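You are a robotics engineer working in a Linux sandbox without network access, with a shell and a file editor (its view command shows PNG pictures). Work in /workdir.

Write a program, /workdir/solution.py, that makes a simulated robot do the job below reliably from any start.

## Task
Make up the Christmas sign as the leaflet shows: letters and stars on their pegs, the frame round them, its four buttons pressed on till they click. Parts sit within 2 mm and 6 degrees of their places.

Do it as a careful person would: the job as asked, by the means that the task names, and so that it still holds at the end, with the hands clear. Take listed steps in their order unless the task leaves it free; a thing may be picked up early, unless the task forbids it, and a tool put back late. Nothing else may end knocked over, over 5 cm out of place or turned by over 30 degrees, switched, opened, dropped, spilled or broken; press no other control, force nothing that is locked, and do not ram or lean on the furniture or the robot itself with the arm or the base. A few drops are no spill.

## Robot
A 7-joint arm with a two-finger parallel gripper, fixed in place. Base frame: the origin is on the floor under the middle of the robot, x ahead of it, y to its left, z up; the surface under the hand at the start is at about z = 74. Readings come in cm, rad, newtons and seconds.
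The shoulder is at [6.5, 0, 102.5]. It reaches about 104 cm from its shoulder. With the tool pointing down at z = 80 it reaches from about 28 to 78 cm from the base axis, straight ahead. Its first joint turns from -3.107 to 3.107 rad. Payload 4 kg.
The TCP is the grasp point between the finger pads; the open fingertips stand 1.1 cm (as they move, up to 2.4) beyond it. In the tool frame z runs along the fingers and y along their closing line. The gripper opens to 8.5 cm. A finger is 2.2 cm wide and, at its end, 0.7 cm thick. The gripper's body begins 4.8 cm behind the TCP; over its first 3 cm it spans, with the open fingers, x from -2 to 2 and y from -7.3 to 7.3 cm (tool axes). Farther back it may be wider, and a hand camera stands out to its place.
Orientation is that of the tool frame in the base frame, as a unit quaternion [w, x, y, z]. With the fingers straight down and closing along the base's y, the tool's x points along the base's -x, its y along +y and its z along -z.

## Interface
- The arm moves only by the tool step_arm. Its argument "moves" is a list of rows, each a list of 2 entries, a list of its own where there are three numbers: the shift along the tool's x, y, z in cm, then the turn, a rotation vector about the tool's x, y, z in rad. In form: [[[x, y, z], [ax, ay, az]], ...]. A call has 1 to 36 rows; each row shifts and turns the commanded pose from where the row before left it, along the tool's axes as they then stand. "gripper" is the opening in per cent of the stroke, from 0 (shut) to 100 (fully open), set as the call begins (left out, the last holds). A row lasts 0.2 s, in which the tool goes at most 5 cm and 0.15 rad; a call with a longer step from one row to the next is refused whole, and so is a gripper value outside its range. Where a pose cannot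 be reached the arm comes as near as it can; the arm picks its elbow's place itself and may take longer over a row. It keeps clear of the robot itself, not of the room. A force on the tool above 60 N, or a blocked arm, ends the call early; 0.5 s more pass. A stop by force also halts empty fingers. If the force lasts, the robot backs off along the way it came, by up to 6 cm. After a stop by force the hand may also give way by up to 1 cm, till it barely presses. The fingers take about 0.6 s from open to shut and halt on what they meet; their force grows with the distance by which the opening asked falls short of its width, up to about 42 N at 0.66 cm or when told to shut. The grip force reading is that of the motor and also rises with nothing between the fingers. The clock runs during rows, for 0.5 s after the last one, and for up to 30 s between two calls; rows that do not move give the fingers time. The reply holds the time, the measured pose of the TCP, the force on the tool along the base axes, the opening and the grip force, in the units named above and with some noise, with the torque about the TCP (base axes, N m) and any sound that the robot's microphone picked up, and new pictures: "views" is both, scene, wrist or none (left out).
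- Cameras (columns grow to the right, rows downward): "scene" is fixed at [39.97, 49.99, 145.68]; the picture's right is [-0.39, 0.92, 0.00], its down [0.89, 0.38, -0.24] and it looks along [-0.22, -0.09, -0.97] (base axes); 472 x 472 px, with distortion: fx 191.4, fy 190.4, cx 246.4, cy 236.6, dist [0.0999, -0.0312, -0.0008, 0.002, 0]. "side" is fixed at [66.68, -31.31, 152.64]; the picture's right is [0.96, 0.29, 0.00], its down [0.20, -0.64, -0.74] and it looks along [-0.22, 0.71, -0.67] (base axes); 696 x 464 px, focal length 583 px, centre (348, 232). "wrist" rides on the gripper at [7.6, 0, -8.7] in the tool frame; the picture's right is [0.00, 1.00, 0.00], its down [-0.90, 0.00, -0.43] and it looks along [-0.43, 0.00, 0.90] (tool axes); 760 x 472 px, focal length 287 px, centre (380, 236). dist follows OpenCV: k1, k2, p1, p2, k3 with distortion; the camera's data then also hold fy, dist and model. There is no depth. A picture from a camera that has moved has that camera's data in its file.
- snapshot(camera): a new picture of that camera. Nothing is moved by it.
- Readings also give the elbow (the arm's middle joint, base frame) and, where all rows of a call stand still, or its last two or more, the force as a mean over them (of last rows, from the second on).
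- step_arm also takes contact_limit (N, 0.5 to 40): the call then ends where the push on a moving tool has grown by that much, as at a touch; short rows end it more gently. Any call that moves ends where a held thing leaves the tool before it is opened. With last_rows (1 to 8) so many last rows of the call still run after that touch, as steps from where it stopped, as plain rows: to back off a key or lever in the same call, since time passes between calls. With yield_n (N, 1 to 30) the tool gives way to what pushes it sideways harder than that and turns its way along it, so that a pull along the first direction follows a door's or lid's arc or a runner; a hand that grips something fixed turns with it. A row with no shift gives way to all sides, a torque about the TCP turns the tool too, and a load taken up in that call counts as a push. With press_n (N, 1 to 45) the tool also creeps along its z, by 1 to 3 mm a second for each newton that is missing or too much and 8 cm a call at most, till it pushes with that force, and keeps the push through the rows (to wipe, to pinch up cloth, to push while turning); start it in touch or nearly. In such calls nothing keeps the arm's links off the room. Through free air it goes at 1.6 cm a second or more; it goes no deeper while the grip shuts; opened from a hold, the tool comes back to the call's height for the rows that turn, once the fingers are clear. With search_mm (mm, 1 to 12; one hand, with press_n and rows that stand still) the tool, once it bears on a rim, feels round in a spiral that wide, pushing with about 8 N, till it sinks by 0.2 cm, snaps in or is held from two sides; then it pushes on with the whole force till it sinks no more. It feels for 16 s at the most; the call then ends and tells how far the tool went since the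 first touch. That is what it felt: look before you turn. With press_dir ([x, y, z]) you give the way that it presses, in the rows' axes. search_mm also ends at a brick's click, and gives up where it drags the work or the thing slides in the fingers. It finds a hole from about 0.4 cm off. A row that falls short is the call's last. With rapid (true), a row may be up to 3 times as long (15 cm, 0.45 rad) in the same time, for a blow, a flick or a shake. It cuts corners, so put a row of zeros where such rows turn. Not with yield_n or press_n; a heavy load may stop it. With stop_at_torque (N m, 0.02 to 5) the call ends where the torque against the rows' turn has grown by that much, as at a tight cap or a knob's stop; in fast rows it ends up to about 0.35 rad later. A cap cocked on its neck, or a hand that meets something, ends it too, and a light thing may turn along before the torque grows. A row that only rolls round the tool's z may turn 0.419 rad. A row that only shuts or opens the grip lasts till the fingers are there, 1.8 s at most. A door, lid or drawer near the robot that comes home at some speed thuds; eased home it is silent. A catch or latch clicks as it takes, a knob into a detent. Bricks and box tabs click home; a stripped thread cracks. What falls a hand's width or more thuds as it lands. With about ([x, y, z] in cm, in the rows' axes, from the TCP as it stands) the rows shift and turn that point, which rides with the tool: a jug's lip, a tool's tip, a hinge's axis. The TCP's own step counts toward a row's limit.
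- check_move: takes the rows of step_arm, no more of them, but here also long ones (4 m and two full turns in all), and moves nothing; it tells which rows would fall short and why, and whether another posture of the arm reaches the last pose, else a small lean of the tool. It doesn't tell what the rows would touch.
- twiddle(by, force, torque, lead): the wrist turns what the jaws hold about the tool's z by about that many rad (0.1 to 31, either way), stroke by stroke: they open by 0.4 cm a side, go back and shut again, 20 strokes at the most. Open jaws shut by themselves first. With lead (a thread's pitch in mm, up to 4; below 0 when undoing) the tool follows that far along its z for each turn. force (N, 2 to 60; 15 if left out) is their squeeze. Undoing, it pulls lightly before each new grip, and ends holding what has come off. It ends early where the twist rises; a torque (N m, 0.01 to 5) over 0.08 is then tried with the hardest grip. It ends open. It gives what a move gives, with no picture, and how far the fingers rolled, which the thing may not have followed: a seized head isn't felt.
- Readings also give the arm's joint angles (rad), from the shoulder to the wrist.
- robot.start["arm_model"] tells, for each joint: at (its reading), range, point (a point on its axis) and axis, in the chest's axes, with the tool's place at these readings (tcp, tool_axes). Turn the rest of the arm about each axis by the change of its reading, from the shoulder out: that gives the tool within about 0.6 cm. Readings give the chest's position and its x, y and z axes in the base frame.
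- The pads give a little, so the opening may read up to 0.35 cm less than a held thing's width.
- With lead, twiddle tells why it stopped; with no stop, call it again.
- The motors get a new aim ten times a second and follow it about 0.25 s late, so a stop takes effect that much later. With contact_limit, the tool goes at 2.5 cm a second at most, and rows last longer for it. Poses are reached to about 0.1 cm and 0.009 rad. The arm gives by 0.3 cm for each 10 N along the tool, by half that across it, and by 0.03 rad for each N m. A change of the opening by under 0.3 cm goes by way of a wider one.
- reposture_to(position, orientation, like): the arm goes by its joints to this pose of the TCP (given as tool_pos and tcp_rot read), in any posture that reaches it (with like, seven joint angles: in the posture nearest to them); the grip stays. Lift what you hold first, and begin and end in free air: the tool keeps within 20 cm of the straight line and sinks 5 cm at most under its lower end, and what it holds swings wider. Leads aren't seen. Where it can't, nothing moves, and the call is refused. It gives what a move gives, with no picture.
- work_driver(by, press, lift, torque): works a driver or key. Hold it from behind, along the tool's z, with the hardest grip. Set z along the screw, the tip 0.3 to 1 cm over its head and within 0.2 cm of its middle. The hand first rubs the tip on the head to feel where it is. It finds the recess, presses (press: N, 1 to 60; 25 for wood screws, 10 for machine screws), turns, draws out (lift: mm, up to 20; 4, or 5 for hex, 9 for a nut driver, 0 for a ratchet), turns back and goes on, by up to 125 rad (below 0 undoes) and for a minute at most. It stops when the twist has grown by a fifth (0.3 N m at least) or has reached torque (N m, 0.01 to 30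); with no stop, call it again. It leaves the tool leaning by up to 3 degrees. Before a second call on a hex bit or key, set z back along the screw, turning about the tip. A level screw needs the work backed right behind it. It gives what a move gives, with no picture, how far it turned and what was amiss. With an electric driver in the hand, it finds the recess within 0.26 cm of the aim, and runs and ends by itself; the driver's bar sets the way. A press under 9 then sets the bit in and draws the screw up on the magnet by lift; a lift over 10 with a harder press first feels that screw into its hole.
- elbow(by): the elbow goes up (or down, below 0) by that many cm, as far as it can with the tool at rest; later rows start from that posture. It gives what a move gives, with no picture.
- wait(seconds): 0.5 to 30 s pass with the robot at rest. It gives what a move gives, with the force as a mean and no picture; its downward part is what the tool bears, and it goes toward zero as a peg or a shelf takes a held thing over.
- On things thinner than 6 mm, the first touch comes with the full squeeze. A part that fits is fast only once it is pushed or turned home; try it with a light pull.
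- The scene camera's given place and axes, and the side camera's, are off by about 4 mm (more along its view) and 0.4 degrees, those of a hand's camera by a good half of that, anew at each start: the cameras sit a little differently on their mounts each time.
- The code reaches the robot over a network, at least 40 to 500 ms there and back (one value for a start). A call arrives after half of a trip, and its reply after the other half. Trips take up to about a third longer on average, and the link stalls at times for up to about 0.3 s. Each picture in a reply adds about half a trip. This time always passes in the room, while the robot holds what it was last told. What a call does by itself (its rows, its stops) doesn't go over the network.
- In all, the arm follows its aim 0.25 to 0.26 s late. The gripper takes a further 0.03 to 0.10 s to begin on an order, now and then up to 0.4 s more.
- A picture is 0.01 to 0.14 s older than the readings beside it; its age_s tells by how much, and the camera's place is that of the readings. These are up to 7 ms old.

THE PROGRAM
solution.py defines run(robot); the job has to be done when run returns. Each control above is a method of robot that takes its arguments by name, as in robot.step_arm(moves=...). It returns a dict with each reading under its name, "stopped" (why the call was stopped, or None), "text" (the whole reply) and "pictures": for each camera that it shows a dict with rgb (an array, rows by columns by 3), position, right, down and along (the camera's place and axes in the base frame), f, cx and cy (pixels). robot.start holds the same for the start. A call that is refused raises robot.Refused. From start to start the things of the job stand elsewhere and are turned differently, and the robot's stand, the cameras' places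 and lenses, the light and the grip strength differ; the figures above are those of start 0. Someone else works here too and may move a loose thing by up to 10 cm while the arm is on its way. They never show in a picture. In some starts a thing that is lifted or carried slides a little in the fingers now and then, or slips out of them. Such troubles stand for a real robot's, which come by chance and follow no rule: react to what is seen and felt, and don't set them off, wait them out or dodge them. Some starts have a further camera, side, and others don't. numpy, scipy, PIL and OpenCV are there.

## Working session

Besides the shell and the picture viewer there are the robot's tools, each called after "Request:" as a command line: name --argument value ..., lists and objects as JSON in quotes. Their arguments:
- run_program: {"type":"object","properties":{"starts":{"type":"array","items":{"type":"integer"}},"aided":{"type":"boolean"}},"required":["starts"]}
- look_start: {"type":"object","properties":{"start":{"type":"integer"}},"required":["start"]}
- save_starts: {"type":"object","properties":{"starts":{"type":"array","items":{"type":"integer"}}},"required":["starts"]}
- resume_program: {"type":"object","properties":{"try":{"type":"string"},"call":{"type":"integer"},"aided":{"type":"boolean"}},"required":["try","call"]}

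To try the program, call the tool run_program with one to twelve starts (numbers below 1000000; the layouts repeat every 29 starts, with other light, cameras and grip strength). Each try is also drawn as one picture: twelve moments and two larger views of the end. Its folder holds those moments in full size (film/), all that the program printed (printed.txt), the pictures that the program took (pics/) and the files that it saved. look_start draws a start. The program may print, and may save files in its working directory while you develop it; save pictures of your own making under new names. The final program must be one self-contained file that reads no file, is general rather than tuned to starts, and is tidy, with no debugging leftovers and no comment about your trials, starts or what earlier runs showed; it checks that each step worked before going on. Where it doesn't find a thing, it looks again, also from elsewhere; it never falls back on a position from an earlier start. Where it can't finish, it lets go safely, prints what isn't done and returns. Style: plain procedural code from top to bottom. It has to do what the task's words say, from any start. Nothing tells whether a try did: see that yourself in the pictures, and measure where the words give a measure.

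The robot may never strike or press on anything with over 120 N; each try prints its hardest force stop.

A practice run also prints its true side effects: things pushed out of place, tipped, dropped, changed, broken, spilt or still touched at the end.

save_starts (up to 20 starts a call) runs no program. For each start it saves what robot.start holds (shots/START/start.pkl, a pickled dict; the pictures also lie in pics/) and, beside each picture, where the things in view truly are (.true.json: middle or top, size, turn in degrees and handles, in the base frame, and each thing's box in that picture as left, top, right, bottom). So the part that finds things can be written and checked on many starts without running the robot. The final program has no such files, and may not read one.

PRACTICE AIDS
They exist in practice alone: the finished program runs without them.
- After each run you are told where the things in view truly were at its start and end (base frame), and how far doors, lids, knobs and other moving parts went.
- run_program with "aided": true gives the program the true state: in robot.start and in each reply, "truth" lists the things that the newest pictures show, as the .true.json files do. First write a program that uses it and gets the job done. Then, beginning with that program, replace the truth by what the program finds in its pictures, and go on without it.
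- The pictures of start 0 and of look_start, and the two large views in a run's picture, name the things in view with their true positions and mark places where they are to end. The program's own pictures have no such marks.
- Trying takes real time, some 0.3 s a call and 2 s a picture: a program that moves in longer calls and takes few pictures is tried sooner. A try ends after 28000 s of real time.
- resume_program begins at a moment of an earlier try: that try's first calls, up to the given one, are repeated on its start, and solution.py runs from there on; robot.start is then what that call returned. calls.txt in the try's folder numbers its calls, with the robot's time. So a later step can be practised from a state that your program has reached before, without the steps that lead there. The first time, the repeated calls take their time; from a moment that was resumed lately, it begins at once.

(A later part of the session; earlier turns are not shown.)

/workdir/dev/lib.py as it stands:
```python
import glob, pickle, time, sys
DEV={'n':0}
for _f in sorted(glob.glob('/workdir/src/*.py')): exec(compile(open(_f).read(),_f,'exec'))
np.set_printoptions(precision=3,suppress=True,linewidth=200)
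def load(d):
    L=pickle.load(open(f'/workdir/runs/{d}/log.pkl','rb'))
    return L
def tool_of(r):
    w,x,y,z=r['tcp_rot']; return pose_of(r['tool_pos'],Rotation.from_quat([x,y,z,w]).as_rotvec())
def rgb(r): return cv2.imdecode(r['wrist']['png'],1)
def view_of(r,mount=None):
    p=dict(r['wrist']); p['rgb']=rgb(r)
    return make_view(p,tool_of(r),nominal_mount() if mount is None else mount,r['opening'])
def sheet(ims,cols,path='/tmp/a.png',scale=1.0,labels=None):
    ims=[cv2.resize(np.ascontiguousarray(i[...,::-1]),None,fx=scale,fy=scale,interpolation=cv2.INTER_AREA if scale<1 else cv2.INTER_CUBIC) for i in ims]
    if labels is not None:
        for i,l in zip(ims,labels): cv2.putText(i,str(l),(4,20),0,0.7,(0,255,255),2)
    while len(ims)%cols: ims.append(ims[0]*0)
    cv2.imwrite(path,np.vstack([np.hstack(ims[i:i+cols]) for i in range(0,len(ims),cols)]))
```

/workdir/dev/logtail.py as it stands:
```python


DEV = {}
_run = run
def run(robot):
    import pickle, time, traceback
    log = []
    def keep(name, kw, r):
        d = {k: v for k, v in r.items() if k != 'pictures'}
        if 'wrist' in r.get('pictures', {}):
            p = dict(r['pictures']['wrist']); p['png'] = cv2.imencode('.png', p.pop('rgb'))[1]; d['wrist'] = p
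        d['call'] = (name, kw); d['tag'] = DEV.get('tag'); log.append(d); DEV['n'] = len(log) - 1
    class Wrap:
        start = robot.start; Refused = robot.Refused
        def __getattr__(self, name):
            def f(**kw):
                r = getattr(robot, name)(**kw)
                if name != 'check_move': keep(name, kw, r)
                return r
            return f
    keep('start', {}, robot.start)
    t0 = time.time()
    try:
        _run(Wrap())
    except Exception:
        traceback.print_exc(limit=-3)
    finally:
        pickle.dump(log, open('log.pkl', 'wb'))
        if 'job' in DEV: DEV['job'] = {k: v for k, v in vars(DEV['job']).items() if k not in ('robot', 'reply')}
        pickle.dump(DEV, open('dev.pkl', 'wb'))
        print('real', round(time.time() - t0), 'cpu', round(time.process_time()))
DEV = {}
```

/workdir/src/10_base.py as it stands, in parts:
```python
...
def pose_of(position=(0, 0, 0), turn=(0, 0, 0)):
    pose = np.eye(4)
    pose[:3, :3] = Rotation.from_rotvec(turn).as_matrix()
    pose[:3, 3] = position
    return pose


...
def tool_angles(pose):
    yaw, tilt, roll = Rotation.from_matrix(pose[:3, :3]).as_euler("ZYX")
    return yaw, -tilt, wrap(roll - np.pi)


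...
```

Request:
run_program --starts '[0,12,15,20]'

```text
start 0: the program ran to its end; ended at 754 s after 310 calls; force stops 0; side effects: none; picture: runs/008_start0/film.png
truly, at the start (base frame, cm): gingham peg board middle [49.2, 45.3, 75.9], turned -51.0 degrees; thick red h middle [63.7, 16.5, 74.6], turned -128.0 degrees; thick red o middle [19.5, 46.6, 74.6], turned -60.0 degrees; thick green h middle [26.6, 66.0, 74.6], turned 128.0 degrees; thick green o middle [52.3, 13.8, 74.6], turned 167.0 degrees; thick white h middle [15.9, 55.1, 74.6], turned -56.0 degrees; thick white o middle [84.5, 38.5, 74.6], turned -176.0 degrees; thick star middle [36.7, 70.2, 74.6], turned 38.0 degrees; thick star middle [71.5, 35.5, 74.6], turned 103.0 degrees; long frame strip middle [34.9, 32.3, 74.6], turned -46.0 degrees; short frame strip middle [33.4, 56.5, 74.6], turned 36.0 degrees; long frame strip middle [37.8, 35.5, 74.6], turned -47.0 degrees; short frame strip middle [67.3, 26.2, 74.6], turned -39.0 degrees; corner button middle [23.5, 58.1, 74.7], turned -66.0 degrees; corner button middle [26.0, 35.1, 74.7], turned 137.0 degrees; corner button middle [34.3, 26.4, 74.7], turned 8.0 degrees
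truly, at the end (base frame, cm): gingham peg board middle [49.2, 45.4, 75.9], turned -51.0 degrees; thick red h middle [46.7, 54.3, 76.4], turned 129.0 degrees; thick red o middle [49.8, 50.4, 76.4], turned -52.0 degrees; thick green h middle [54.2, 44.9, 76.4], turned 129.0 degrees; thick green o middle [57.3, 41.0, 76.4], turned -52.0 degrees; thick white h middle [44.9, 45.1, 76.4], turned -52.0 degrees; thick white o middle [48.0, 41.2, 76.4], turned -52.0 degrees; thick star middle [51.8, 36.6, 76.4], turned 21.0 degrees; thick star middle [40.8, 49.9, 76.4], turned 93.0 degrees; long frame strip middle [42.5, 40.0, 76.4], turned -51.0 degrees; short frame strip middle [57.4, 35.2, 76.4], turned 39.0 degrees; long frame strip middle [55.9, 50.8, 76.4], turned 129.0 degrees; short frame strip middle [41.0, 55.6, 76.4], turned 39.0 degrees; corner button middle [64.1, 40.6, 77.8], turned -17.0 degrees; corner button middle [47.7, 61.0, 77.8], turned 9.0 degrees; corner button middle [50.7, 29.8, 77.8], turned 13.0 degrees
9 0.01] [-1.6 -2.   2.1] [-0.01  0.06  0.02] 1.53
   click 'snap' [-1.6 -2.   2.1]
   verify 282 0.82 [-0.04  0.09  0.09] [0.003 0.011 0.003]
red button t 699.7 cost 0.1 grip [0.  0.  2.8] [ 0.39 -0.    0.  ] [ 0.6  1.2 -0.3  0.4  0.3  1.5  1.6]
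   pregrasp 283 1.0 [0.069 0.025]
   settle 0.003 -0.15
   settle 0.092 0.06
   grip 1.59 1.6 41.9 [ 0.1  0.1 -0.2] [0.068 0.01 ]
   in hand 289 0.72 [ 0.   -0.03 -0.  ] [ 0.    -0.    -0.007] | free 0.75 [-0.01 -0.02 -0.09] [ 0.042 -0.08  -0.082]
   board fit 69 69 marks 2 2
   board off [-0.021  0.125 -0.01 ] [0.0001 0.0001 0.001 ]
   settle 0.079 0.03
   settle 0.118 0.04
   settle 0.088 0.02
   heard 293 snap
   insert True [ 0.02 -0.02  0.03] [-1.6 -0.2  2.6] [-0.04  0.01  0.  ] 1.59
   click 'snap' [-1.6 -0.2  2.6]
   verify 295 0.88 [ 0.03 -0.    0.06] [ 0.011 -0.023  0.   ]
red button t 726.1 cost 0.0 grip [0.  0.  2.8] [ 0.79 -0.    0.  ] [ 1.1  0.8  0.1  1.3 -0.1  1.  -0.7]
   pregrasp 296 0.95 [0.03  0.151]
   settle 0.014 -0.16
   settle 0.024 -0.06
   grip 1.59 1.6 41.9 [ 0.1  0.4 -0.3] [0.112 0.013]
   in hand 302 0.8 [ 0.02 -0.01  0.  ] [ 0.    -0.001  0.007] | free 0.7 [ 0.03  0.   -0.05] [ 0.054 -0.065  0.069]
   board fit 78 78 marks 2 2
   board off [-0.005 -0.073  0.011] [-0.0002  0.0002 -0.0016]
   settle 0.091 -0.1
   settle 0.057 0.01
   settle 0.073 0.02
   insert True [ 0.04 -0.    0.13] [-0.2  0.2  1.8] [-0.01  0.02  0.  ] 1.59
   heard 307 snap
   click 'snap' [-1.4  0.7  2.5]
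   verify 309 0.92 [0.05 0.01 0.01] [0.018 0.008 0.003]
   verify 310 0.96 [-0.06 -0.01 -0.04] [-0.002  0.004  0.003]
   verify 310 0.94 [-0.06  0.04 -0.08] [-0.013 -0.007 -0.003]
   verify 310 0.96 [-0.02  0.04 -0.04] [ 0.015 -0.007  0.003]
   verify 310 0.87 [-0.02  0.06 -0.04] [-0.013 -0.007 -0.01 ]
   verify 310 1.0 [ 0.01 -0.02  0.04] [-0.005  0.009 -0.001]
   verify 310 1.0 [0.02 0.01 0.03] [-0.004  0.002 -0.002]
   verify 310 0.68 [-0.04  0.01 -0.08] [-0.001  0.021  0.012]
   verify 310 0.77 [0.04 0.05 0.03] [-0.007 -0.047  0.001]
   verify 310 0.85 [0.07 0.01 0.12] [ 0.051 -0.022 -0.01 ]
   verify 310 0.35 [ 0.   -0.04 -0.46] [-0.028  0.003  0.005]
   verify 310 0.91 [-0.05  0.04  0.02] [ 0.03  -0.002  0.   ]
   verify 310 0.6 [ 0.08 -0.02 -0.01] [-0.031 -0.001  0.002]
   verify 310 0.0 [0. 0. 0.] [0. 0. 0.]
   verify 310 0.92 [-0.04  0.03  0.05] [-0.017 -0.017 -0.   ]
   verify 310 0.85 [ 0.   -0.08 -0.  ] [ 0.017  0.002 -0.001]
   verify 310 0.88 [ 0.01  0.01 -0.01] [-0.  0. -0.]
DONE 13
real 1157 cpu 121

start 12: the program ran to its end; ended at 1 s after 2 calls; force stops 0; side effects: none; picture: runs/008_start12/film.png
truly, at the start (base frame, cm): gingham peg board middle [39.0, 40.8, 75.9], turned -45.0 degrees; thick red h middle [43.8, 10.2, 74.6], turned 121.0 degrees; thick red o middle [7.2, 53.0, 74.6], turned -87.0 degrees; thick green h middle [24.6, 78.2, 74.6], turned -40.0 degrees; thick green o middle [60.5, 20.4, 74.6], turned 37.0 degrees; thick white h middle [30.1, 61.7, 74.6], turned 119.0 degrees; thick white o middle [73.3, 45.6, 74.6], turned 142.0 degrees; thick star middle [18.6, 70.4, 74.6], turned 123.0 degrees; thick star middle [55.3, 15.3, 74.6], turned -58.0 degrees; long frame strip middle [18.9, 33.4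, 74.6], turned -46.0 degrees; short frame strip middle [20.1, 51.8, 74.6], turned 32.0 degrees; long frame strip middle [30.2, 29.2, 74.6], turned -45.0 degrees; short frame strip middle [54.7, 27.6, 74.6], turned 58.0 degrees; corner button middle [32.3, 19.9, 74.7], turned -13.0 degrees; corner button middle [36.1, 16.0, 74.7], turned -144.0 degrees; corner button middle [13.8, 63.6, 74.7], turned -17.0 degrees
truly, at the end (base frame, cm): gingham peg board middle [39.0, 40.8, 75.9], turned -45.0 degrees; thick red h middle [43.8, 10.2, 74.6], turned 121.0 degrees; thick red o middle [7.2, 53.0, 74.6], turned -87.0 degrees; thick green h middle [24.6, 78.2, 74.6], turned -40.0 degrees; thick green o middle [60.5, 20.4, 74.6], turned 37.0 degrees; thick white h middle [30.1, 61.7, 74.6], turned 119.0 degrees; thick white o middle [73.3, 45.6, 74.6], turned 142.0 degrees; thick star middle [18.6, 70.4, 74.6], turned 123.0 degrees; thick star middle [55.3, 15.3, 74.6], turned -58.0 degrees; long frame strip middle [18.9, 33.4, 74.6], turned -46.0 degrees; short frame strip middle [20.1, 51.8, 74.6], turned 32.0 degrees; long frame strip middle [30.2, 29.2, 74.6], turned -45.0 degrees; short frame strip middle [54.7, 27.6, 74.6], turned 58.0 degrees; corner button middle [32.3, 19.9, 74.7], turned -13.0 degrees; corner button middle [36.1, 16.0, 74.7], turned -144.0 degrees; corner button middle [13.8, 63.6, 74.7], turned -17.0 degrees
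Traceback (most recent call last):
  File "solution.py", line 1464, in f
    r = getattr(robot, name)(**kw)
Refused: it found no way there; nothing moved
real 1 cpu 1

start 15: the program ran to its end; ended at 1179 s after 270 calls; force stops 0; side effects: none; picture: runs/008_start15/film.png
truly, at the start (base frame, cm): gingham peg board middle [31.5, -50.0, 75.9], turned 180.0 degrees; thick red h middle [3.9, -48.6, 74.6], turned 176.0 degrees; thick red o middle [55.5, -59.6, 74.6], turned 36.0 degrees; thick green h middle [65.8, -51.9, 74.6], turned 64.0 degrees; thick green o middle [3.4, -39.7, 74.6], turned -72.0 degrees; thick white h middle [54.5, -42.8, 74.6], turned 157.0 degrees; thick white o middle [9.1, -72.9, 74.6], turned 35.0 degrees; thick star middle [66.3, -65.8, 74.6], turned 35.0 degrees; thick star middle [9.6, -64.3, 74.6], turned 7.0 degrees; long frame strip middle [30.0, -30.7, 74.6], turned 174.0 degrees; short frame strip middle [48.5, -52.9, 74.6], turned -87.0 degrees; long frame strip middle [31.5, -36.4, 74.6], turned -177.0 degrees; short frame strip middle [10.4, -49.2, 74.6], turned 100.0 degrees; corner button middle [48.6, -32.9, 74.7], turned -88.0 degrees; corner button middle [12.3, -32.9, 74.7], turned -18.0 degrees; corner button middle [53.7, -50.6, 74.7], turned -56.0 degrees
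truly, at the end (base frame, cm): gingham peg board middle [31.5, -50.0, 75.9], turned -180.0 degrees; thick red h middle [40.0, -53.6, 76.4], turned 0.0 degrees; thick red o middle [35.0, -53.6, 76.4], turned 0.0 degrees; thick green h middle [28.0, -53.6, 76.4], turned 0.0 degrees; thick green o middle [23.0, -53.6, 76.4], turned 0.0 degrees; thick white h middle [34.0, -46.4, 76.4], turned -180.0 degrees; thick white o middle [29.0, -46.5, 76.4], turned -180.0 degrees; thick star middle [22.9, -46.3, 76.4], turned -36.0 degrees; thick star middle [40.3, -46.2, 76.4], turned -36.0 degrees; long frame strip middle [31.5, -58.6, 76.4], turned -180.0 degrees; short frame strip middle [48.5, -52.9, 74.6], turned -87.0 degrees; long frame strip middle [32.1, -35.5, 74.9], turned -178.0 degrees; short frame strip middle [10.4, -49.2, 74.6], turned 100.0 degrees; corner button middle [48.6, -32.9, 74.7], turned -88.0 degrees; corner button middle [12.3, -32.9, 74.7], turned -18.0 degrees; corner button middle [53.7, -50.6, 74.7], turned -56.0 degrees
  2.7] [ 0. -0.  0.] [-1.3  0.5 -0.3  1.3  0.2  1.  -0.1]
   pregrasp 208 0.53 [0.185 0.119]
brown long strip: the part isn't where it was
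   elbow [-1.096, 0.937, -0.199, 1.201, -0.099, 1.421, 1.018] (np.float64(0.36930543442789127), np.float64(0.007351702219997155))
   found 219 8 [ 32.1 -35.5  74.9] 0.49 0.7
brown long strip t 813.2 cost 2.2 grip [6.5 0.  2.7] [ 0. -0.  0.] [-1.5  0.5 -0.6  1.3  0.3  1.1 -0.2]
   pregrasp 220 0.0 [0.627 0.261]
brown long strip: the part isn't where it was
   elbow [-1.143, 0.944, -0.295, 1.203, -0.051, 1.41, 0.969] (np.float64(0.5123549819898061), np.float64(0.00907738167526025))
   resync 229 0.707875947787035 0.004136340503988164
   found 231 8 [ 32.1 -35.5  74.9] 0.49 0.7
brown long strip t 908.6 cost 2.6 grip [5.8 0.  2.7] [ 0. -0.  0.] [-1.4  0.5 -0.4  1.3  0.2  1.1 -0.2]
   pregrasp 232 0.04 [0.513 0.194]
brown long strip: the part isn't where it was
   elbow [-1.037, 0.935, -0.07, 1.19, -0.195, 1.438, 1.087] (np.float64(0.29779014831324646), np.float64(0.007927704243354752))
   found 243 8 [ 32.2 -35.5  75. ] 0.49 0.7
brown long strip t 990.9 cost 1.8 grip [6.5 0.  2.7] [ 0. -0.  0.] [-1.3  0.5 -0.2  1.3  0.1  1.  -0.1]
   pregrasp 244 0.05 [0.733 0.235]
brown long strip: the part isn't where it was
   elbow [-1.175, 0.063, -0.627, 1.894, 0.045, 0.894, -0.031] (np.float64(0.06192738576509269), np.float64(0.007812908903130071))
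   elbow [-1.604, 0.215, -0.337, 1.712, 0.096, 0.925, -0.084] (np.float64(0.19890410431182184), np.float64(0.005986660401417194))
   found 256 8 [ 32.2 -35.6  74.9] 0.48 0.7
brown long strip t 1081.2 cost 2.3 grip [5.8 0.  2.7] [ 0. -0.  0.] [-1.4  0.5 -0.3  1.3  0.2  1.1 -0.1]
   pregrasp 257 0.02 [0.728 0.248]
brown long strip: the part isn't where it was
   elbow [-1.152, 0.953, -0.304, 1.189, -0.031, 1.422, 0.965] (np.float64(0.12423773204716722), np.float64(0.004488959331542419))
   found 268 8 [ 32.1 -35.5  74.9] 0.49 0.7
brown long strip t 1169.4 cost 2.1 grip [6.5 0.  2.7] [ 0. -0.  0.] [-1.5  0.5 -0.6  1.3  0.4  1.1 -0.3]
   pregrasp 269 0.08 [0.398 0.232]
brown long strip: the part isn't where it was
Traceback (most recent call last):
  File "solution.py", line 1471, in run
    _run(Wrap())
    ~~~~^^^^^^^^
  File "solution.py", line 1444, in run
    fill(job, place)
    ~~~~^^^^^^^^^^^^
  File "solution.py", line 1411, in fill
    raise Trouble(f"the {place.colour} {place.kind} could not be mounted")
<run_path>.Trouble: the brown long strip could not be mounted
real 1598 cpu 495

start 20: the program ran to its end; ended at 664 s after 232 calls; force stops 0; side effects: none; picture: runs/008_start20/film.png
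truly, at the start (base frame, cm): gingham peg board middle [53.6, 31.8, 75.9], turned 134.0 degrees; thick red h middle [61.5, 7.8, 74.6], turned -38.0 degrees; thick red o middle [25.5, 45.7, 74.6], turned 120.0 degrees; thick green h middle [35.8, 46.2, 74.6], turned -55.0 degrees; thick green o middle [53.8, 3.9, 74.6], turned 102.0 degrees; thick white h middle [46.4, 19.4, 74.6], turned 121.0 degrees; thick white o middle [67.3, 14.8, 74.6], turned -130.0 degrees; thick star middle [42.1, 53.4, 74.6], turned 45.0 degrees; thick star middle [74.4, 19.4, 74.6], turned -76.0 degrees; long frame strip middle [34.5, 16.0, 74.6], turned -40.0 degrees; short frame strip middle [36.7, 39.4, 74.6], turned 47.0 degrees; long frame strip middle [38.7, 19.7, 74.6], turned -45.0 degrees; short frame strip middle [62.0, 17.2, 74.6], turned 45.0 degrees; corner button middle [26.3, 38.6, 74.7], turned -31.0 degrees; corner button middle [37.6, 25.9, 74.7], turned -93.0 degrees; corner button middle [23.6, 29.7, 74.7], turned 74.0 degrees
truly, at the end (base frame, cm): gingham peg board middle [53.3, 31.8, 75.9], turned 133.0 degrees; thick red h middle [56.5, 23.2, 76.4], turned -47.0 degrees; thick red o middle [53.1, 26.9, 76.4], turned -47.0 degrees; thick green h middle [48.3, 32.0, 76.4], turned -47.0 degrees; thick green o middle [45.0, 35.6, 76.4], turned 133.0 degrees; thick white h middle [57.7, 32.4, 76.4], turned 133.0 degrees; thick white o middle [54.3, 36.1, 76.4], turned 133.0 degrees; thick star middle [61.9, 28.2, 76.4], turned -11.0 degrees; thick star middle [50.1, 40.9, 76.4], turned -11.0 degrees; long frame strip middle [47.1, 26.0, 76.4], turned 133.0 degrees; short frame strip middle [62.3, 22.3, 76.4], turned 43.0 degrees; long frame strip middle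 [59.6, 37.8, 76.4], turned -47.0 degrees; short frame strip middle [44.4, 41.4, 76.4], turned 43.0 degrees; corner button middle [68.6, 28.2, 77.8], turned 47.0 degrees; corner button middle [38.1, 35.5, 77.8], turned -116.0 degrees; corner button middle [56.0, 16.4, 77.8], turned 85.0 degrees
  0.032] [ 0.0001  0.0001 -0.002 ]
   settle 0.025 0.09
   settle 0.05 -0.03
   heard 208 snap
   insert True [ 0.01 -0.05  0.02] [ 1.5 -0.2  0.7] [-0.04 -0.01  0.  ] 1.58
   click 'snap' [ 1.5 -0.2  0.7]
   verify 210 0.92 [-0.04  0.   -0.  ] [-0.019  0.014 -0.002]
red button t 596.7 cost 0.6 grip [0.  0.  2.8] [ 0.79 -0.    0.  ] [ 0.9  0.7  0.2  1.7 -0.1  0.8 -0.4]
   pregrasp 211 1.0 [0.056 0.059]
   settle 0.089 0.1
   grip 1.59 1.6 25.1 [0.7 0.1 0.7] [0.147 0.003]
   in hand 216 0.85 [-0.04 -0.02  0.  ] [ 0. -0. -0.] | free 0.88 [ 0.01  0.01 -0.01] [ 0.064 -0.069  0.014]
   board fit 67 67 marks 3 4
   board off [ 0.08  -0.104 -0.012] [-0.0002 -0.0001  0.0019]
   settle 0.03 0.02
   insert True [0.04 0.02 0.1 ] [ 0.2 -0.3  0.4] [0.   0.   0.03] 1.59
   heard 219 snap
   click 'snap' [-1.1  0.6  2.4]
   verify 221 0.8 [ 0.02 -0.02  0.05] [-0.019 -0.014 -0.   ]
red button t 629.2 cost 0.5 grip [0.  0.  2.8] [ 0.39 -0.    0.  ] [ 0.3  1.1 -0.3  0.7  0.3  1.4  1.8]
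   pregrasp 222 1.0 [0.032 0.072]
   settle 0.099 0.09
   grip 1.59 1.6 25.4 [0.1 0.2 1.3] [0.155 0.011]
   in hand 227 0.88 [-0.01 -0.01 -0.  ] [-0.    -0.     0.018] | free 0.82 [ 0.03  0.01 -0.02] [ 0.033 -0.079 -0.096]
   board fit 81 81 marks 4 4
   board off [-0.013  0.068  0.015] [-0.     -0.0001 -0.0022]
   settle 0.043 0.05
   heard 229 snap
   insert True [-0.1  -0.04  0.05] [ 1.8 -1.4  2.1] [-0.03 -0.03  0.01] 1.59
   click 'snap' [ 1.8 -1.4  2.1]
   verify 231 0.88 [-0.01  0.08  0.11] [-0.027  0.015  0.001]
   verify 232 0.97 [-0.09 -0.07  0.05] [-0.002  0.002  0.008]
   verify 232 0.93 [-0.08 -0.06 -0.08] [-0.008 -0.01   0.01 ]
   verify 232 0.93 [-0.07 -0.   -0.06] [-0.015 -0.018  0.016]
   verify 232 0.9 [-0.06 -0.02 -0.15] [-0.004 -0.011 -0.013]
   verify 232 1.0 [-0.06  0.02  0.1 ] [-0.008 -0.006  0.006]
   verify 232 1.0 [-0.08 -0.01  0.06] [ 0.002 -0.011  0.007]
   verify 232 0.89 [-0.04 -0.01  0.08] [-0.006  0.     0.006]
   verify 232 0.84 [ 0.02 -0.03 -0.14] [-0.014 -0.015  0.01 ]
   verify 232 0.35 [ 0.06  0.01 -0.3 ] [ 0.023 -0.038  0.004]
   verify 232 0.83 [ 0.07 -0.01  0.09] [-0.044 -0.021  0.015]
   verify 232 0.91 [-0.09  0.06  0.05] [ 0.031 -0.008  0.   ]
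   verify 232 0.58 [ 0.03 -0.   -0.13] [-0.02   0.013 -0.001]
   verify 232 0.88 [-0.01 -0.04  0.2 ] [ 0.014 -0.006 -0.   ]
   verify 232 0.8 [-0.01  0.06 -0.28] [-0.016 -0.004 -0.   ]
   verify 232 0.0 [-0.  0.  0.] [0. 0. 0.]
   verify 232 0.92 [-0.01  0.   -0.08] [ 0.01  -0.002  0.001]
DONE 13
real 934 cpu 91
```

```bash
cd /workdir; cat > dev/log.sh <<'E'
#!/bin/bash
# the unusual lines of a run's prints
f=/workdir/runs/$1/dbg.txt; [ -f $f ] || f=/workdir/runs/$1/printed.txt
python3 - $f <<'P'
import sys,re
head=None
for l in open(sys.argv[1]):
    l=l.rstrip(); w=l.split(); num=lambda: [float(x) for x in re.findall(r'-?\d+\.?\d*',l)]
    if not w: continue
    if ' cost ' in l: head=l; 
    if ' cost ' in l and num()[1]<2.5: continue
    if w[0] in('settle','elbow','grip','calibration','board') : continue
    if w[0]=='pregrasp' and num()[1]>0.75 and num()[2]<0.25: continue
    if w[0]=='in' and num()[1]>0.62 and num()[8]<num()[1]+0.1 and max(map(abs,num()[2:5]))<0.13: continue
    if w[0]=='insert' and w[1]=='True' and abs(num()[2])<0.2 and max(map(abs,num()[3:6]))<4: continue
    if w[0]=='far' and w[2]=='True' and max(map(abs,num()[:3]))<0.13: continue
    if w[0]=='verify' and num()[1]>0.7 and abs(num()[4])<0.22: continue
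    if w[0]=='heard' and w[2:]==['snap']: continue
    if w[0]=='click' and w[1]=="'snap'" and num()[2]<8: continue
    if head and head!=l: print(head[:105])
    head=None
    print(l[:150])
P
E
for s in 0 20; do echo == $s; dev/log.sh 008_start$s; done; echo == 15;  dev/log.sh 008_start15 | head -30; python3 - <<'E'
s=open('/workdir/dev/logtail.py').read()
s=s.replace("    t0 = time.time()\n","    t0 = time.time()\n    import sys\n    out = sys.stdout; sys.stdout = open('dbg.txt', 'w', buffering=1)\n")
s=s.replace("traceback.print_exc(limit=-3)","traceback.print_exc(limit=-4, file=sys.stdout)")
s=s.replace("        print('real'","        sys.stdout.close(); sys.stdout = out\n        print(open('dbg.txt').read().strip().split('\\n')[-1][:150])\n        print('real'")
open('/workdir/dev/logtail.py','w').write(s)
E
```

```text
== 0
survey 6 missing [] loose 16 leaflet True clutter 24499
red H t 94.0 cost 0.5 grip [-1.4  0.   2.4] [ 0. -0.  0.] [ 1.2  0.9  0.2  0.6 -0.2  1.4  0.1]
   stop 24 stopped in row 9: the held thing left the tool; the commanded pose is now the measured one False [-2.4  2.9  0. ]
red H: the part slipped out of the fingers
   found 26 0 [60.6 21.6 74. ] 0.0 0.97
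red H t 123.2 cost 0.8 grip [1.4 0.  2.4] [ 0. -0.  0.] [ 0.8  0.5  0.3  1.7 -0.2  0.7  0.2]
   resync 32 0.7571137222732206 0.007419529063036518
red O t 147.4 cost 2.8 grip [0.  0.  2.4] [ 0. -0.  0.] [ 1.1  1.1  0.6  0.8 -0.6  1.3 -1.6]
   in hand 43 0.98 [-0.14 -0.01  0.04] [0.    0.003 0.003] | free 0.96 [-0.12 -0.01  0.08] [0.    0.002 0.003]
green O t 201.5 cost 0.9 grip [-0.5  0.   2.6] [ 3.14 -0.3   0.  ] [ 0.7  1.  -0.2  1.   0.2  1.2 -0.2]
   resync 62 0.7551216453039046 0.01139082717412742
   in hand 68 0.49 [ 0.09  0.   -0.06] [-0.002  0.017  0.005] | free 0.96 [ 0.    0.   -0.03] [-0.006  0.063  0.004]
   stop 72 stopped in row 10: the force on the tool changed by as much as was asked; the commanded po False [-0.4 -0.9 -0.3]
   insert False [0.05 0.02 0.9 ] [-0.4 -0.9 -0.3] [0.   0.01 0.  ] 4.95
green O: the part didn't go down on its pegs
white H t 240.2 cost 0.5 grip [1.4 0.  2.4] [ 0. -0.  0.] [ 0.7  1.1 -0.3  0.8  0.7  1.4  1.1]
   resync 84 0.7374892001258699 0.015924663684666593
white O t 266.6 cost 10.7 grip [-0.6  0.   2.6] [0.  0.6 0. ] [ 0.6  1.  -0.6  1.2  0.5  1.1  1. ]
   resync 94 1.0488476351774276 0.013347141919342078
   resync 100 0.8463562372430743 0.010254375868899076
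   in hand 100 0.47 [ 0.07 -0.02 -0.03] [-0.    -0.     0.007] | free 0.47 [ 0.03 -0.02 -0.08] [-0.     0.033  0.007]
yellow star t 296.9 cost 0.3 grip [-0.2  0.3  2.6] [0.   0.12 0.  ] [ 0.   1.2 -1.   1.2  0.4  1.   1.4]
   resync 109 0.7466507139667744 0.009440095655900932
   verify 119 0.59 [-0.03  0.04 -0.16] [-0.009  0.04  -0.016]
yellow star t 324.6 cost 0.5 grip [-0.2 -0.5  2.7] [0.63 0.24 0.  ] [ 1.3  0.9  0.6  1.3 -0.5  1.  -0.3]
   in hand 127 0.34 [ 0.21  0.15 -0.02] [-0.002  0.001  0.058] | free 0.91 [ 0.22  0.19 -0.18] [-0.011  0.048  0.109]
   stop 131 stopped in row 10: the force on the tool changed by as much as was asked; the commanded po False [-1.2 -0.4  0.4]
   insert False [0.04 0.04 0.85] [-1.2 -0.4  0.4] [ 0.01  0.   -0.04] 4.12
yellow star: the part didn't go down on its pegs
   verify 138 0.48 [-0.05 -0.12 -0.3 ] [-0.077  0.016 -0.01 ]
brown long strip t 401.6 cost 0.8 grip [5.8 0.  2.7] [ 0. -0.  0.] [ 0.7  1.2  0.1  0.5 -0.2  1.4 -1.5]
   far end True [-0.3  -0.25  0.05] [-0.5  0.3  2.6]
brown long strip: the strip's end missed its post
   far end True [-0.14 -0.18 -0.02] [ 1.9 -2.9  0.1]
brown long strip: the strip's end missed its post
   found 176 0 [52.3 13.9 74. ] 0.0 0.95
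brown short strip t 490.7 cost 0.2 grip [0.  0.  2.7] [ 0. -0.  0.] [ 0.6  0.9 -0.5  1.4  0.5  1.   0.9]
   stop 201 stopped in row 10: the force on the tool changed by as much as was asked; the commanded po False [ 0.1  0.1 -0.9]
   insert False [0.16 0.12 0.6 ] [ 0.1  0.1 -0.9] [-0.02  0.   -0.01] 1.8
brown short strip: the part didn't go down on its pegs
   stop 208 stopped in row 12: the force on the tool changed by as much as was asked; the commanded po False [ 0.1 -0.3  0. ]
   insert False [0.17 0.02 0.6 ] [ 0.1 -0.3  0. ] [ 0.04  0.05 -0.05] 1.8
brown short strip: the part didn't go down on its pegs
   found 214 0 [15.9 55.3 74. ] 0.0 0.95
brown short strip t 542.6 cost 0.3 grip [0.  0.  2.7] [ 3.14 -0.    0.  ] [ 1.1  0.3 -0.4  1.8  0.2  0.8 
   insert True [-0.16 -0.04  0.36] [-0.5 -0.4  4.3] [ 0.12 -0.28  0.16] 1.83
   verify 228 0.82 [-0.1   0.02  0.36] [-0.025 -0.04  -0.002]
   verify 229 0.64 [-0.03  0.05  0.2 ] [ 0.02  -0.067 -0.01 ]
brown short strip: the part doesn't sit in its place
   found 230 0 [41.2 55.6 76.4] 0.05 0.81
brown short strip t 578.7 cost 0.9 grip [0.  0.  2.7] [ 0. -0.  0.] [ 0.9  0.5 -0.2  1.5  0.2  0.9 -0.1]
   pregrasp 231 0.79 [0.292 0.093]
   in hand 236 0.71 [-0.04 -0.03 -0.07] [-0.     0.003  0.004] | free 0.82 [ 0.   -0.02 -0.32] [-0.005 -0.01   0.004]
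red button t 669.3 cost 0.4 grip [0.  0.  2.8] [ 1.57 -0.    0.  ] [ 1.   1.2  0.3  0.5 -0.4  1.4 -2.1]
   in hand 277 0.8 [ 0.02 -0.01  0.  ] [ 0.     0.    -0.016] | free 0.9 [0.02 0.04 0.01] [ 0.078 -0.008  0.111]
red button t 726.1 cost 0.0 grip [0.  0.  2.8] [ 0.79 -0.    0.  ] [ 1.1  0.8  0.1  1.3 -0.1  1.  -0.7]
   verify 310 0.68 [-0.04  0.01 -0.08] [-0.001  0.021  0.012]
   verify 310 0.35 [ 0.   -0.04 -0.46] [-0.028  0.003  0.005]
   verify 310 0.6 [ 0.08 -0.02 -0.01] [-0.031 -0.001  0.002]
   verify 310 0.0 [0. 0. 0.] [0. 0. 0.]
DONE 13
real 1157 cpu 121
== 20
survey 6 missing [] loose 16 leaflet True clutter 26833
red H t 98.6 cost 0.5 grip [1.4 0.  2.4] [ 3.14 -0.    0.  ] [ 0.4  0.8  0.5  0.8 -0.4  1.3  0.2]
   insert True [-0.11 -0.03  0.26] [ 0.5 -0.1 -0.3] [ 0.   -0.02  0.01] 5.0
green H t 177.1 cost 0.6 grip [ 0.  -1.4  2.5] [-1.57 -0.    0.  ] [ 0.7  0.8  0.4  1.5 -0.4  0.9 -1. ]
   stop 55 stopped in row 8: the force on the tool changed by as much as was asked; the commanded pos False [ 0.1 -0.1 -0.1]
   insert False [ 0.05 -0.25  0.9 ] [ 0.1 -0.1 -0.1] [ 0.02 -0.02 -0.02] 4.21
green H: the part didn't go down on its pegs
   in hand 57 0.77 [-0.01  0.04  0.06] [0.012 0.002 0.008] | free 0.9 [-0.01  0.05  0.07] [0.05  0.007 0.01 ]
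green O t 218.1 cost 0.5 grip [0.  0.  2.4] [ 3.14 -0.    0.  ] [ 0.6  0.8  0.   1.5 -0.   0.8  0.2]
   stop 72 stopped in row 9: the force on the tool changed by as much as was asked; the commanded pos False [-1.6 -0.3  0.6]
   insert False [0.23 0.17 0.95] [-1.6 -0.3  0.6] [ 0.01  0.02 -0.02] 4.91
green O: the part didn't go down on its pegs
yellow star t 314.6 cost 0.1 grip [ 0.2 -0.3  2.5] [ 0.63 -0.    0.  ] [ 0.8  0.9  0.4  1.2 -0.4  1.1 -1.
   stop 108 stopped in row 9: the force on the tool changed by as much as was asked; the commanded pos False [ 0.4 -0.1  1.1]
   insert False [-0.17  0.14  1.  ] [ 0.4 -0.1  1.1] [ 0.01  0.   -0.01] 4.16
yellow star: the part didn't go down on its pegs
yellow star t 352.9 cost 0.1 grip [0.3 0.1 2.5] [-1.26 -0.    0.  ] [ 0.5  1.   0.1  1.1 -0.1  1.1  0. ]
   stop 124 stopped in row 8: the force on the tool changed by as much as was asked; the commanded pos False [-0.2  0.5 -0.4]
   insert False [ 0.19 -0.08  1.  ] [-0.2  0.5 -0.4] [-0.01  0.05  0.01] 4.18
yellow star: the part didn't go down on its pegs
brown long strip t 430.6 cost 0.8 grip [-5.8  0.   2.7] [ 3.14 -0.    0.  ] [ 0.6  0.7 -0.3  1.7  0.5  0.
   insert True [-0.03  0.04  0.2 ] [-1.6 -0.9  6.5] [-0.03  0.04 -0.02] 1.78
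brown short strip t 468.7 cost 0.2 grip [0.8 0.  2.7] [ 0. -0.  0.] [ 0.7  1.1  0.4  0.8 -0.4  1.3 -1.2]
   insert True [-0.09 -0.04  0.21] [ 0.1 -0.4  1.4] [ 0.03 -0.11  0.01] 1.77
brown short strip t 501.3 cost 3.8 grip [0.  0.  2.7] [ 0. -0.  0.] [ 0.4  0.9  0.   1.1 -0.   1.1  0.4]
   far end True [ 0.01 -0.14 -0.05] [-0.5 -2.6  2.6]
red button t 534.4 cost 0.1 grip [0.  0.  2.8] [ 1.18 -0.    0.  ] [ 0.8  0.8  0.1  1.4 -0.1  0.9 -0. ]
   in hand 192 0.6 [ 0.01 -0.02  0.  ] [ 0.     0.    -0.004] | free 0.72 [ 0.   -0.01 -0.05] [ 0.07  -0.023 -0.034]
   in hand 193 0.57 [-0.   -0.01 -0.  ] [-0.    -0.    -0.007] | free 0.6 [-0.06 -0.13 -0.1 ] [-0.123  0.049 -0.022]
red button t 629.2 cost 0.5 grip [0.  0.  2.8] [ 0.39 -0.    0.  ] [ 0.3  1.1 -0.3  0.7  0.3  1.4  1.8]
   verify 232 0.35 [ 0.06  0.01 -0.3 ] [ 0.023 -0.038  0.004]
   verify 232 0.58 [ 0.03 -0.   -0.13] [-0.02   0.013 -0.001]
   verify 232 0.8 [-0.01  0.06 -0.28] [-0.016 -0.004 -0.   ]
   verify 232 0.0 [-0.  0.  0.] [0. 0. 0.]
DONE 13
real 934 cpu 91
== 15
survey 6 missing [] loose 16 leaflet True clutter 20112
red O t 90.1 cost 2.6 grip [0.  0.6 2.7] [-1.57  0.36 -0.  ] [-0.8  0.9  0.1  0.6 -0.1  1.4  0. ]
   stop 26 stopped in row 7: the force on the tool changed by as much as was asked; the commanded pos False [ 0.2 -0.8  1.1]
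   insert False [ 0.14 -0.14  0.97] [ 0.2 -0.8  1.1] [0.06 0.   0.  ] 4.12
red O: the part didn't go down on its pegs
   in hand 28 0.84 [ 0.    0.05 -0.02] [ 0.003 -0.001 -0.001] | free 0.94 [ 0.    0.07 -0.05] [ 0.034 -0.007 -0.002]
white O t 236.8 cost 3.2 grip [ 0.2 -0.   2.5] [3.14 0.12 0.  ] [-1.1  0.8 -0.2  1.4  0.2  0.9  0.9]
   in hand 87 0.5 [ 0.02 -0.01 -0.03] [-0.001  0.002 -0.   ] | free 0.5 [ 0.06 -0.01 -0.09] [-0.006 -0.006 -0.002]
yellow star t 266.4 cost 0.3 grip [-0.3  0.1  2.5] [-1.88 -0.    0.  ] [-1.3  0.7 -0.2  1.6  0.   0.7  1.
   in hand 98 0.53 [-0.   -0.01 -0.02] [-0.001 -0.001  0.007] | free 0.53 [ 0.06  0.19 -0.29] [0.017 0.004 0.028]
yellow star t 292.9 cost 1.6 grip [-0.1  0.8  2.7] [-1.88  0.7   0.  ] [-0.7  0.9  0.5  1.3 -0.5  1.  -1.
   stop 109 stopped in row 14: the held thing left the tool; the commanded pose is now the measured on False [-3.6 -0.7 -0.2]
yellow star: the part slipped out of the fingers
   found 112 0 [ 24.3 -53.   76.6] 0.11 0.87
yellow star t 318.5 cost 1.2 grip [0.3 0.1 2.5] [-1.26 -0.    0.  ] [-0.6  0.4  0.8  1.9 -0.6  0.7  0.6]
   pregrasp 114 0.91 [0.441 0.156]
yellow star: the part lies otherwise than it seemed
yellow star t 327.0 cost 0.3 grip [-0.2  0.3  2.6] [-1.88  0.12  0.  ] [-1.   0.7  0.4  1.5 -0.3  0.9  1.
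   pregrasp 116 0.9 [0.287 0.139]
yellow star: the part lies otherwise than it seemed
yellow star t 331.9 cost 0.4 grip [0.2 0.3 2.6] [-1.26  0.12  0.  ] [-1.   0.8  0.5  1.4 -0.5  1.   0.7]
   pregrasp 118 0.97 [0.313 0.137]
yellow star: the part lies otherwise than it seemed
yellow star t 336.9 cost 0.2 grip [ 0.2 -0.3  2.5] [-2.51 -0.    0.  ] [-1.   0.7  0.3  1.5 -0.3  0.9  1.
   stop 131 stopped in row 9: the force on the tool changed by as much as was asked; the commanded pos False [ 0.8  0.7 -0.1]
   insert False [-0.06  0.01  0.75] [ 0.8  0.7 -0.1] [0.   0.04 0.03] 4.17
yellow star: the part didn't go down on its pegs
   stop 135 stopped in row 9: the force on the tool changed by as much as was asked; the commanded pos False [ 0.3 -0.9  0.6]
   insert False [-0.02 -0.01  0.76] [ 0.3 -0.9  0.6] [ 0.02 -0.01  0.02] 4.17
yellow star: the part didn't go down on its pegs
```

```bash
cd /workdir/dev; cat > track.py <<'E'
from lib import *
L=load(sys.argv[1]); a,b=int(sys.argv[2]),int(sys.argv[3])
aim=None
for i,r in enumerate(L[:b+1]):
    n,kw=r['call']
    if n=='reposture_to':
        w,x,y,z=kw['orientation']; aim=pose_of(kw['position'],Rotation.from_quat([x,y,z,w]).as_rotvec())
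    elif n=='step_arm' and aim is not None:
        for s,t in kw['moves']: aim=aim@pose_of(s,t)
    T=tool_of(r)
    if i>=a: print(i,'cmd',aim[:3,3].round(2),np.array(tool_angles(aim)),'err',(T-aim)[:3,3].round(2),np.array(tool_angles(T))-np.array(tool_angles(aim)),r['contact_force'],len(kw.get('moves',[])),r['t'])
    if r.get('stopped'): aim=T.copy()
E
python3 track.py 008_start20 18 28; python3 track.py 008_start20 45 55; grep -A14 'green H t' ../runs/008_start20/printed.txt | cut -c1-120; python3 track.py 008_start0 92 100; grep calibration ../runs/008*/printed.txt
```

```text
18 cmd [60.2   8.55 78.21] [-0.666  0.    -0.   ] err [ 0.01  0.15 -0.07] [ 0.002 -0.002 -0.001] [0.4, 0.5, -0.4] 5 113.4
19 cmd [60.36  8.52 78.44] [-0.666  0.    -0.   ] err [ 0.06  0.1  -0.09] [ 0.002 -0.002 -0.001] [0.3, 0.0, 0.8] 3 115.0
20 cmd [60.36  8.52 76.45] [-0.666  0.    -0.   ] err [-0.03  0.08 -0.1 ] [ 0.002 -0.004  0.001] [-0.4, -0.5, -0.2] 8 117.6
21 cmd [60.36  8.52 76.45] [-0.666  0.    -0.   ] err [-0.02  0.09 -0.07] [ 0.002 -0.002 -0.001] [-0.1, -0.2, -0.3] 3 119.3
22 cmd [60.36  8.52 78.95] [-0.666  0.    -0.   ] err [-0.17  0.04  0.02] [ 0.002 -0.002 -0.001] [-0.6, -0.3, -0.2] 3 121.0
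23 cmd [55.93 24.23 79.88] [-0.801  0.    -0.   ] err [ 0.08 -0.04 -0.21] [ 0.004 -0.002 -0.001] [0.0, -0.6, 0.0] 10 124.0
24 cmd [55.85 24.22 79.7 ] [-0.801 -0.001  0.   ] err [ 0.09 -0.03 -0.08] [ 0.005 -0.001 -0.001] [-0.2, 0.7, -0.1] 3 126.3
25 cmd [55.84 24.2  79.58] [-0.801 -0.001  0.   ] err [ 0.03  0.01 -0.07] [ 0.005 -0.001 -0.001] [-0.6, -0.7, 0.1] 3 127.9
26 cmd [55.89 24.18 79.58] [-0.801 -0.001  0.   ] err [ 0.06 -0.06 -0.18] [ 0.005 -0.001 -0.001] [0.1, 0.0, -0.2] 3 129.6
27 cmd [55.89 24.17 78.37] [-0.801 -0.001  0.   ] err [-0.07 -0.02  0.09] [ 0.005 -0.001 -0.001] [0.5, -0.1, -0.3] 10 132.6
28 cmd [55.89 24.17 78.37] [-0.801 -0.001  0.   ] err [-0.06 -0.02  0.09] [ 0.005 -0.001 -0.001] [0.8, 0.3, -0.3] 3 134.3
45 cmd [36.93 47.01 79.99] [ 0.607 -0.    -0.   ] err [ 0.16 -0.27  0.33] [ 0.    -0.002  0.001] [-0.4, -0.4, -0.2] 17 183.4
46 cmd [36.76 47.25 78.15] [ 0.608 -0.    -0.   ] err [ 0.09 -0.01  0.13] [-0.001 -0.002  0.001] [-0.1, 0.2, 0.3] 5 185.9
47 cmd [36.83 47.   78.36] [ 0.608 -0.    -0.   ] err [0.04 0.03 0.15] [-0.001 -0.002  0.001] [0.4, 0.0, 0.3] 3 187.5
48 cmd [36.83 47.   76.34] [ 0.608 -0.    -0.   ] err [-0.08 -0.01  0.09] [-0.001 -0.004 -0.001] [-0.5, 0.1, 0.2] 8 190.1
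49 cmd [36.83 47.   76.34] [ 0.608 -0.    -0.   ] err [-0.07 -0.    0.13] [-0.001 -0.002  0.001] [-1.2, 0.3, 0.5] 3 191.9
50 cmd [36.83 47.   78.84] [ 0.608 -0.    -0.   ] err [-0.08  0.01  0.09] [-0.001 -0.002  0.001] [0.9, 0.4, -0.6] 3 193.4
51 cmd [49.43 32.65 79.97] [ 0.767 -0.    -0.   ] err [-0.02  0.18 -0.03] [-0.001 -0.001  0.003] [-0.7, 0.2, -0.1] 10 196.4
52 cmd [49.44 32.44 79.63] [ 0.781 -0.002  0.   ] err [-0.09  0.23  0.06] [0.003 0.001 0.004] [-0.9, 0.2, 0.2] 3 198.7
53 cmd [49.51 32.39 79.53] [ 0.781 -0.002  0.   ] err [-0.08  0.14  0.13] [0.003 0.001 0.004] [1.7, -0.6, -0.9] 3 200.3
54 cmd [49.51 32.45 79.49] [ 0.781 -0.002  0.   ] err [-0.08  0.08  0.04] [0.003 0.001 0.004] [1.3, -0.1, 0.5] 3 201.9
55 cmd [49.51 32.45 78.25] [ 0.781 -0.002  0.   ] err [-0.04 -0.08  0.94] [0.003 0.001 0.004] [0.1, -0.1, -0.1] 10 204.5
green H t 177.1 cost 0.6 grip [ 0.  -1.4  2.5] [-1.57 -0.    0.  ] [ 0.7  0.8  0.4  1.5 -0.4  0.9 -1. ]
   pregrasp 45 0.97 [0.02  0.001]
   settle 0.251 0.21
   settle 0.051 -0.02
   grip 4.21 4.2 25.4 [-1.2  0.3  0.5] [0.162 0.002]
   in hand 51 0.84 [ 0.02  0.   -0.02] [-0.002  0.    -0.016] | free 0.91 [ 0.03  0.04 -0.07] [ 0.006  0.004 -0.013]
   board fit 385 392 marks 10 10
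   board off [-0.005  0.04   0.012] [-0.0009  0.0018 -0.0017]
   settle 0.072 -0.09
   settle 0.083 -0.06
   settle 0.083 0.07
   stop 55 stopped in row 8: the force on the tool changed by as much as was asked; the commanded pos False [ 0.1 -0.1 -
   insert False [ 0.05 -0.25  0.9 ] [ 0.1 -0.1 -0.1] [ 0.02 -0.02 -0.02] 4.21
green H: the part didn't go down on its pegs
   in hand 57 0.77 [-0.01  0.04  0.06] [0.012 0.002 0.008] | free 0.9 [-0.01  0.05  0.07] [0.05  0.007 0.01 ]
92 cmd [43.79 46.02 78.06] [ 2.254 -0.007 -0.003] err [ 0.06  0.06 -0.01] [ 0.    -0.003 -0.004] [-0.7, 0.1, -0.1] 3 265.0
93 cmd [43.77 46.04 81.06] [ 2.254 -0.007 -0.003] err [0.08 0.12 0.02] [ 0.    -0.003 -0.004] [-0.1, 0.5, 0.1] 5 266.6
94 cmd [83.62 37.79 80.79] [ 0.064  0.605 -0.008] err [-0.18 -0.17 -0.27] [-0.     0.    -0.001] [0.2, -0.5, 0.2] 25 272.6
95 cmd [84.07 38.61 78.86] [ 0.061  0.605 -0.008] err [ 0.04 -0.04 -0.1 ] [ 0.003 -0.002  0.003] [1.2, 0.2, 0.3] 6 274.6
96 cmd [83.84 38.51 78.7 ] [ 0.061  0.605 -0.008] err [ 0.11  0.03 -0.06] [0.004 0.    0.   ] [-0.3, 0.3, 0.0] 3 275.8
97 cmd [83.85 38.49 76.67] [ 0.061  0.605 -0.008] err [ 0.1   0.04 -0.1 ] [0.004 0.    0.   ] [-0.1, 0.4, 0.6] 8 278.0
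98 cmd [83.85 38.49 76.67] [ 0.061  0.605 -0.008] err [0.12 0.04 0.02] [-0.005  0.002  0.003] [0.1, 0.2, 2.2] 3 279.8
99 cmd [83.84 38.51 79.17] [ 0.061  0.605 -0.008] err [-0.01  0.11 -0.04] [-0.005  0.     0.003] [0.5, 0.5, 0.2] 3 280.9
100 cmd [48.52 41.15 80.25] [ 2.246  0.592 -0.   ] err [ 0.14  0.31 -0.11] [ 0.003  0.002 -0.004] [-0.5, -0.1, -0.1] 24 286.4
../runs/008_start0/printed.txt:   calibration [ 0.143  0.011  0.149  0.038 -0.006 -0.082  0.084  0.007 -0.005  0.083] [0.1, 0.2, 0.27, 0.14, 0.15]
../runs/008_start15/printed.txt:   calibration [-0.187 -0.157 -0.077 -0.001  0.013  0.093 -0.144  0.065  0.005 -0.115] [0.11, 0.11, 0.1, 0.09, 0.11]
../runs/008_start20/printed.txt:   calibration [ 0.088  0.06  -0.126  0.013  0.092  0.107 -0.234  0.081  0.014 -0.092] [0.11, 0.16, 0.26, 0.14, 0.17]
```

```bash
cd /workdir/dev; cat > t12.py <<'E'
from lib import *
for d in ('007_start2','008_start20','008_start0','008_start15'):
    L=load(d); aim=None; prev=None; rows=[]; exact=True
    for i,r in enumerate(L):
        n,kw=r['call']; dist=0; nm=0
        if n=='reposture_to':
            w,x,y,z=kw['orientation']; aim=pose_of(kw['position'],Rotation.from_quat([x,y,z,w]).as_rotvec()); exact=True
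        elif n=='step_arm' and aim is not None:
            for s,t in kw['moves']: aim=aim@pose_of(s,t); dist+=np.linalg.norm(s); nm+=np.linalg.norm(s)>1e-4
        T=tool_of(r)
        if aim is None: continue
        if r.get('stopped') or 'press_n' in kw: aim=T.copy(); prev=None; exact=False; continue
        e=T[:3,3]-aim[:3,3]; eq=T[:3,3]-aim[:3,3].round(1)
        free=np.linalg.norm(r['contact_force'])<2
        if prev is not None and free and n=='step_arm': rows.append((dist,nm,'contact_limit' in kw,exact,*(e-prev[0]),*(eq-prev[1]),*e))
        prev=(e,eq) if free else None
    R=np.array(rows,float); print(d,'err std',R[R[:,3]==1,10:13].std(0))
    for lo,hi in ((-1,1e-3),(1e-3,.15),(.15,.4),(.4,1),(1,1.7),(1.7,2.3),(2.3,4),(4,25),(25,200)):
        m=(R[:,0]>lo)&(R[:,0]<=hi); x=m&(R[:,3]==1)
        if m.sum(): print(f'  {hi:5} n={m.sum():3} rows={R[m,1].mean():4.1f} cl={R[m,2].mean():.1f}',np.sqrt((R[m,4:7]**2).mean(0)),'| deq',x.sum(),np.sqrt((R[x,7:10]**2).mean(0)) if x.sum() else '')
E
python3 t12.py
```

```text
007_start2 err std [0.062 0.062 0.118]
  0.001 n= 26 rows= 0.0 cl=0.0 [0.009 0.009 0.031] | deq 17 [0.009 0.009 0.031]
   0.15 n= 41 rows= 1.0 cl=0.0 [0.036 0.037 0.039] | deq 30 [0.04  0.053 0.063]
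    0.4 n=  5 rows= 1.0 cl=0.0 [0.048 0.047 0.05 ] | deq 1 [0.01 0.02 0.01]
      1 n= 13 rows= 1.0 cl=0.0 [0.047 0.07  0.041] | deq 9 [0.05  0.095 0.066]
    1.7 n= 18 rows= 5.1 cl=0.4 [0.033 0.046 0.048] | deq 14 [0.048 0.062 0.059]
    2.3 n= 22 rows= 7.1 cl=0.8 [0.036 0.046 0.044] | deq 14 [0.046 0.049 0.054]
      4 n= 33 rows= 3.4 cl=0.0 [0.065 0.061 0.604] | deq 17 [0.048 0.05  0.055]
     25 n= 17 rows=10.4 cl=0.0 [0.081 0.062 0.08 ] | deq 12 [0.086 0.053 0.086]
    200 n= 24 rows=15.5 cl=0.0 [0.079 0.098 0.122] | deq 16 [0.074 0.105 0.076]
008_start20 err std [0.108 0.102 0.127]
  0.001 n= 23 rows= 0.0 cl=0.0 [0.027 0.02  0.042] | deq 5 [0.024 0.036 0.026]
   0.15 n= 19 rows= 1.0 cl=0.9 [0.044 0.059 0.059] | deq 5 [0.044 0.071 0.05 ]
    0.4 n= 17 rows= 1.0 cl=1.0 [0.062 0.059 0.048] | deq 4 [0.047 0.06  0.077]
      1 n= 14 rows= 1.7 cl=1.0 [0.041 0.047 0.055] | deq 2 [0.089 0.135 0.106]
    1.7 n= 24 rows= 5.0 cl=1.0 [0.103 0.078 0.118] | deq 4 [0.125 0.055 0.214]
    2.3 n= 19 rows= 6.6 cl=0.9 [0.111 0.094 0.101] | deq 6 [0.139 0.088 0.109]
      4 n= 36 rows= 3.0 cl=0.0 [0.092 0.086 0.11 ] | deq 5 [0.111 0.078 0.071]
     25 n= 22 rows=10.9 cl=0.0 [0.189 0.174 0.134] | deq 11 [0.176 0.227 0.148]
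    200 n= 21 rows=14.4 cl=0.0 [0.199 0.18  0.156] | deq 5 [0.227 0.166 0.164]
008_start0 err std [0.079 0.066 0.09 ]
  0.001 n= 24 rows= 0.0 cl=0.0 [0.008 0.009 0.034] | deq 0 
   0.15 n= 37 rows= 1.0 cl=0.9 [0.055 0.057 0.064] | deq 1 [0.01 0.01 0.09]
    0.4 n= 26 rows= 1.0 cl=1.0 [0.058 0.075 0.047] | deq 0 
      1 n= 14 rows= 2.9 cl=1.0 [0.066 0.044 0.069] | deq 0 
    1.7 n= 20 rows= 4.6 cl=1.0 [0.107 0.081 0.084] | deq 1 [0.01 0.07 0.03]
    2.3 n= 31 rows= 6.2 cl=0.9 [0.097 0.074 0.111] | deq 3 [0.073 0.112 0.1  ]
      4 n= 43 rows= 3.3 cl=0.0 [0.09  0.082 0.111] | deq 0 
     25 n= 25 rows= 8.1 cl=0.0 [0.16  0.122 0.198] | deq 9 [0.128 0.08  0.128]
    200 n= 34 rows=16.6 cl=0.0 [0.165 0.133 0.188] | deq 2 [0.17  0.093 0.108]
008_start15 err std [0.088 0.067 0.063]
  0.001 n= 19 rows= 0.0 cl=0.0 [0.016 0.014 0.027] | deq 1 [0.04 0.02 0.03]
   0.15 n= 10 rows= 1.0 cl=0.9 [0.053 0.046 0.046] | deq 3 [0.059 0.008 0.026]
    0.4 n= 16 rows= 1.0 cl=0.9 [0.047 0.035 0.038] | deq 0 
      1 n=  4 rows= 2.2 cl=1.0 [0.035 0.036 0.098] | deq 1 [0.09 0.01 0.15]
    1.7 n= 19 rows= 4.7 cl=1.0 [0.063 0.067 0.063] | deq 1 [0.07 0.05 0.09]
    2.3 n= 14 rows= 6.7 cl=0.9 [0.055 0.069 0.073] | deq 3 [0.047 0.039 0.045]
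      4 n= 40 rows= 3.7 cl=0.0 [0.067 0.077 0.082] | deq 1 [0.01 0.11 0.02]
     25 n= 71 rows= 8.3 cl=0.0 [0.121 0.123 0.106] | deq 9 [0.166 0.115 0.074]
    200 n= 42 rows=12.0 cl=0.0 [0.14  0.125 0.162] | deq 3 [0.129 0.149 0.097]
```

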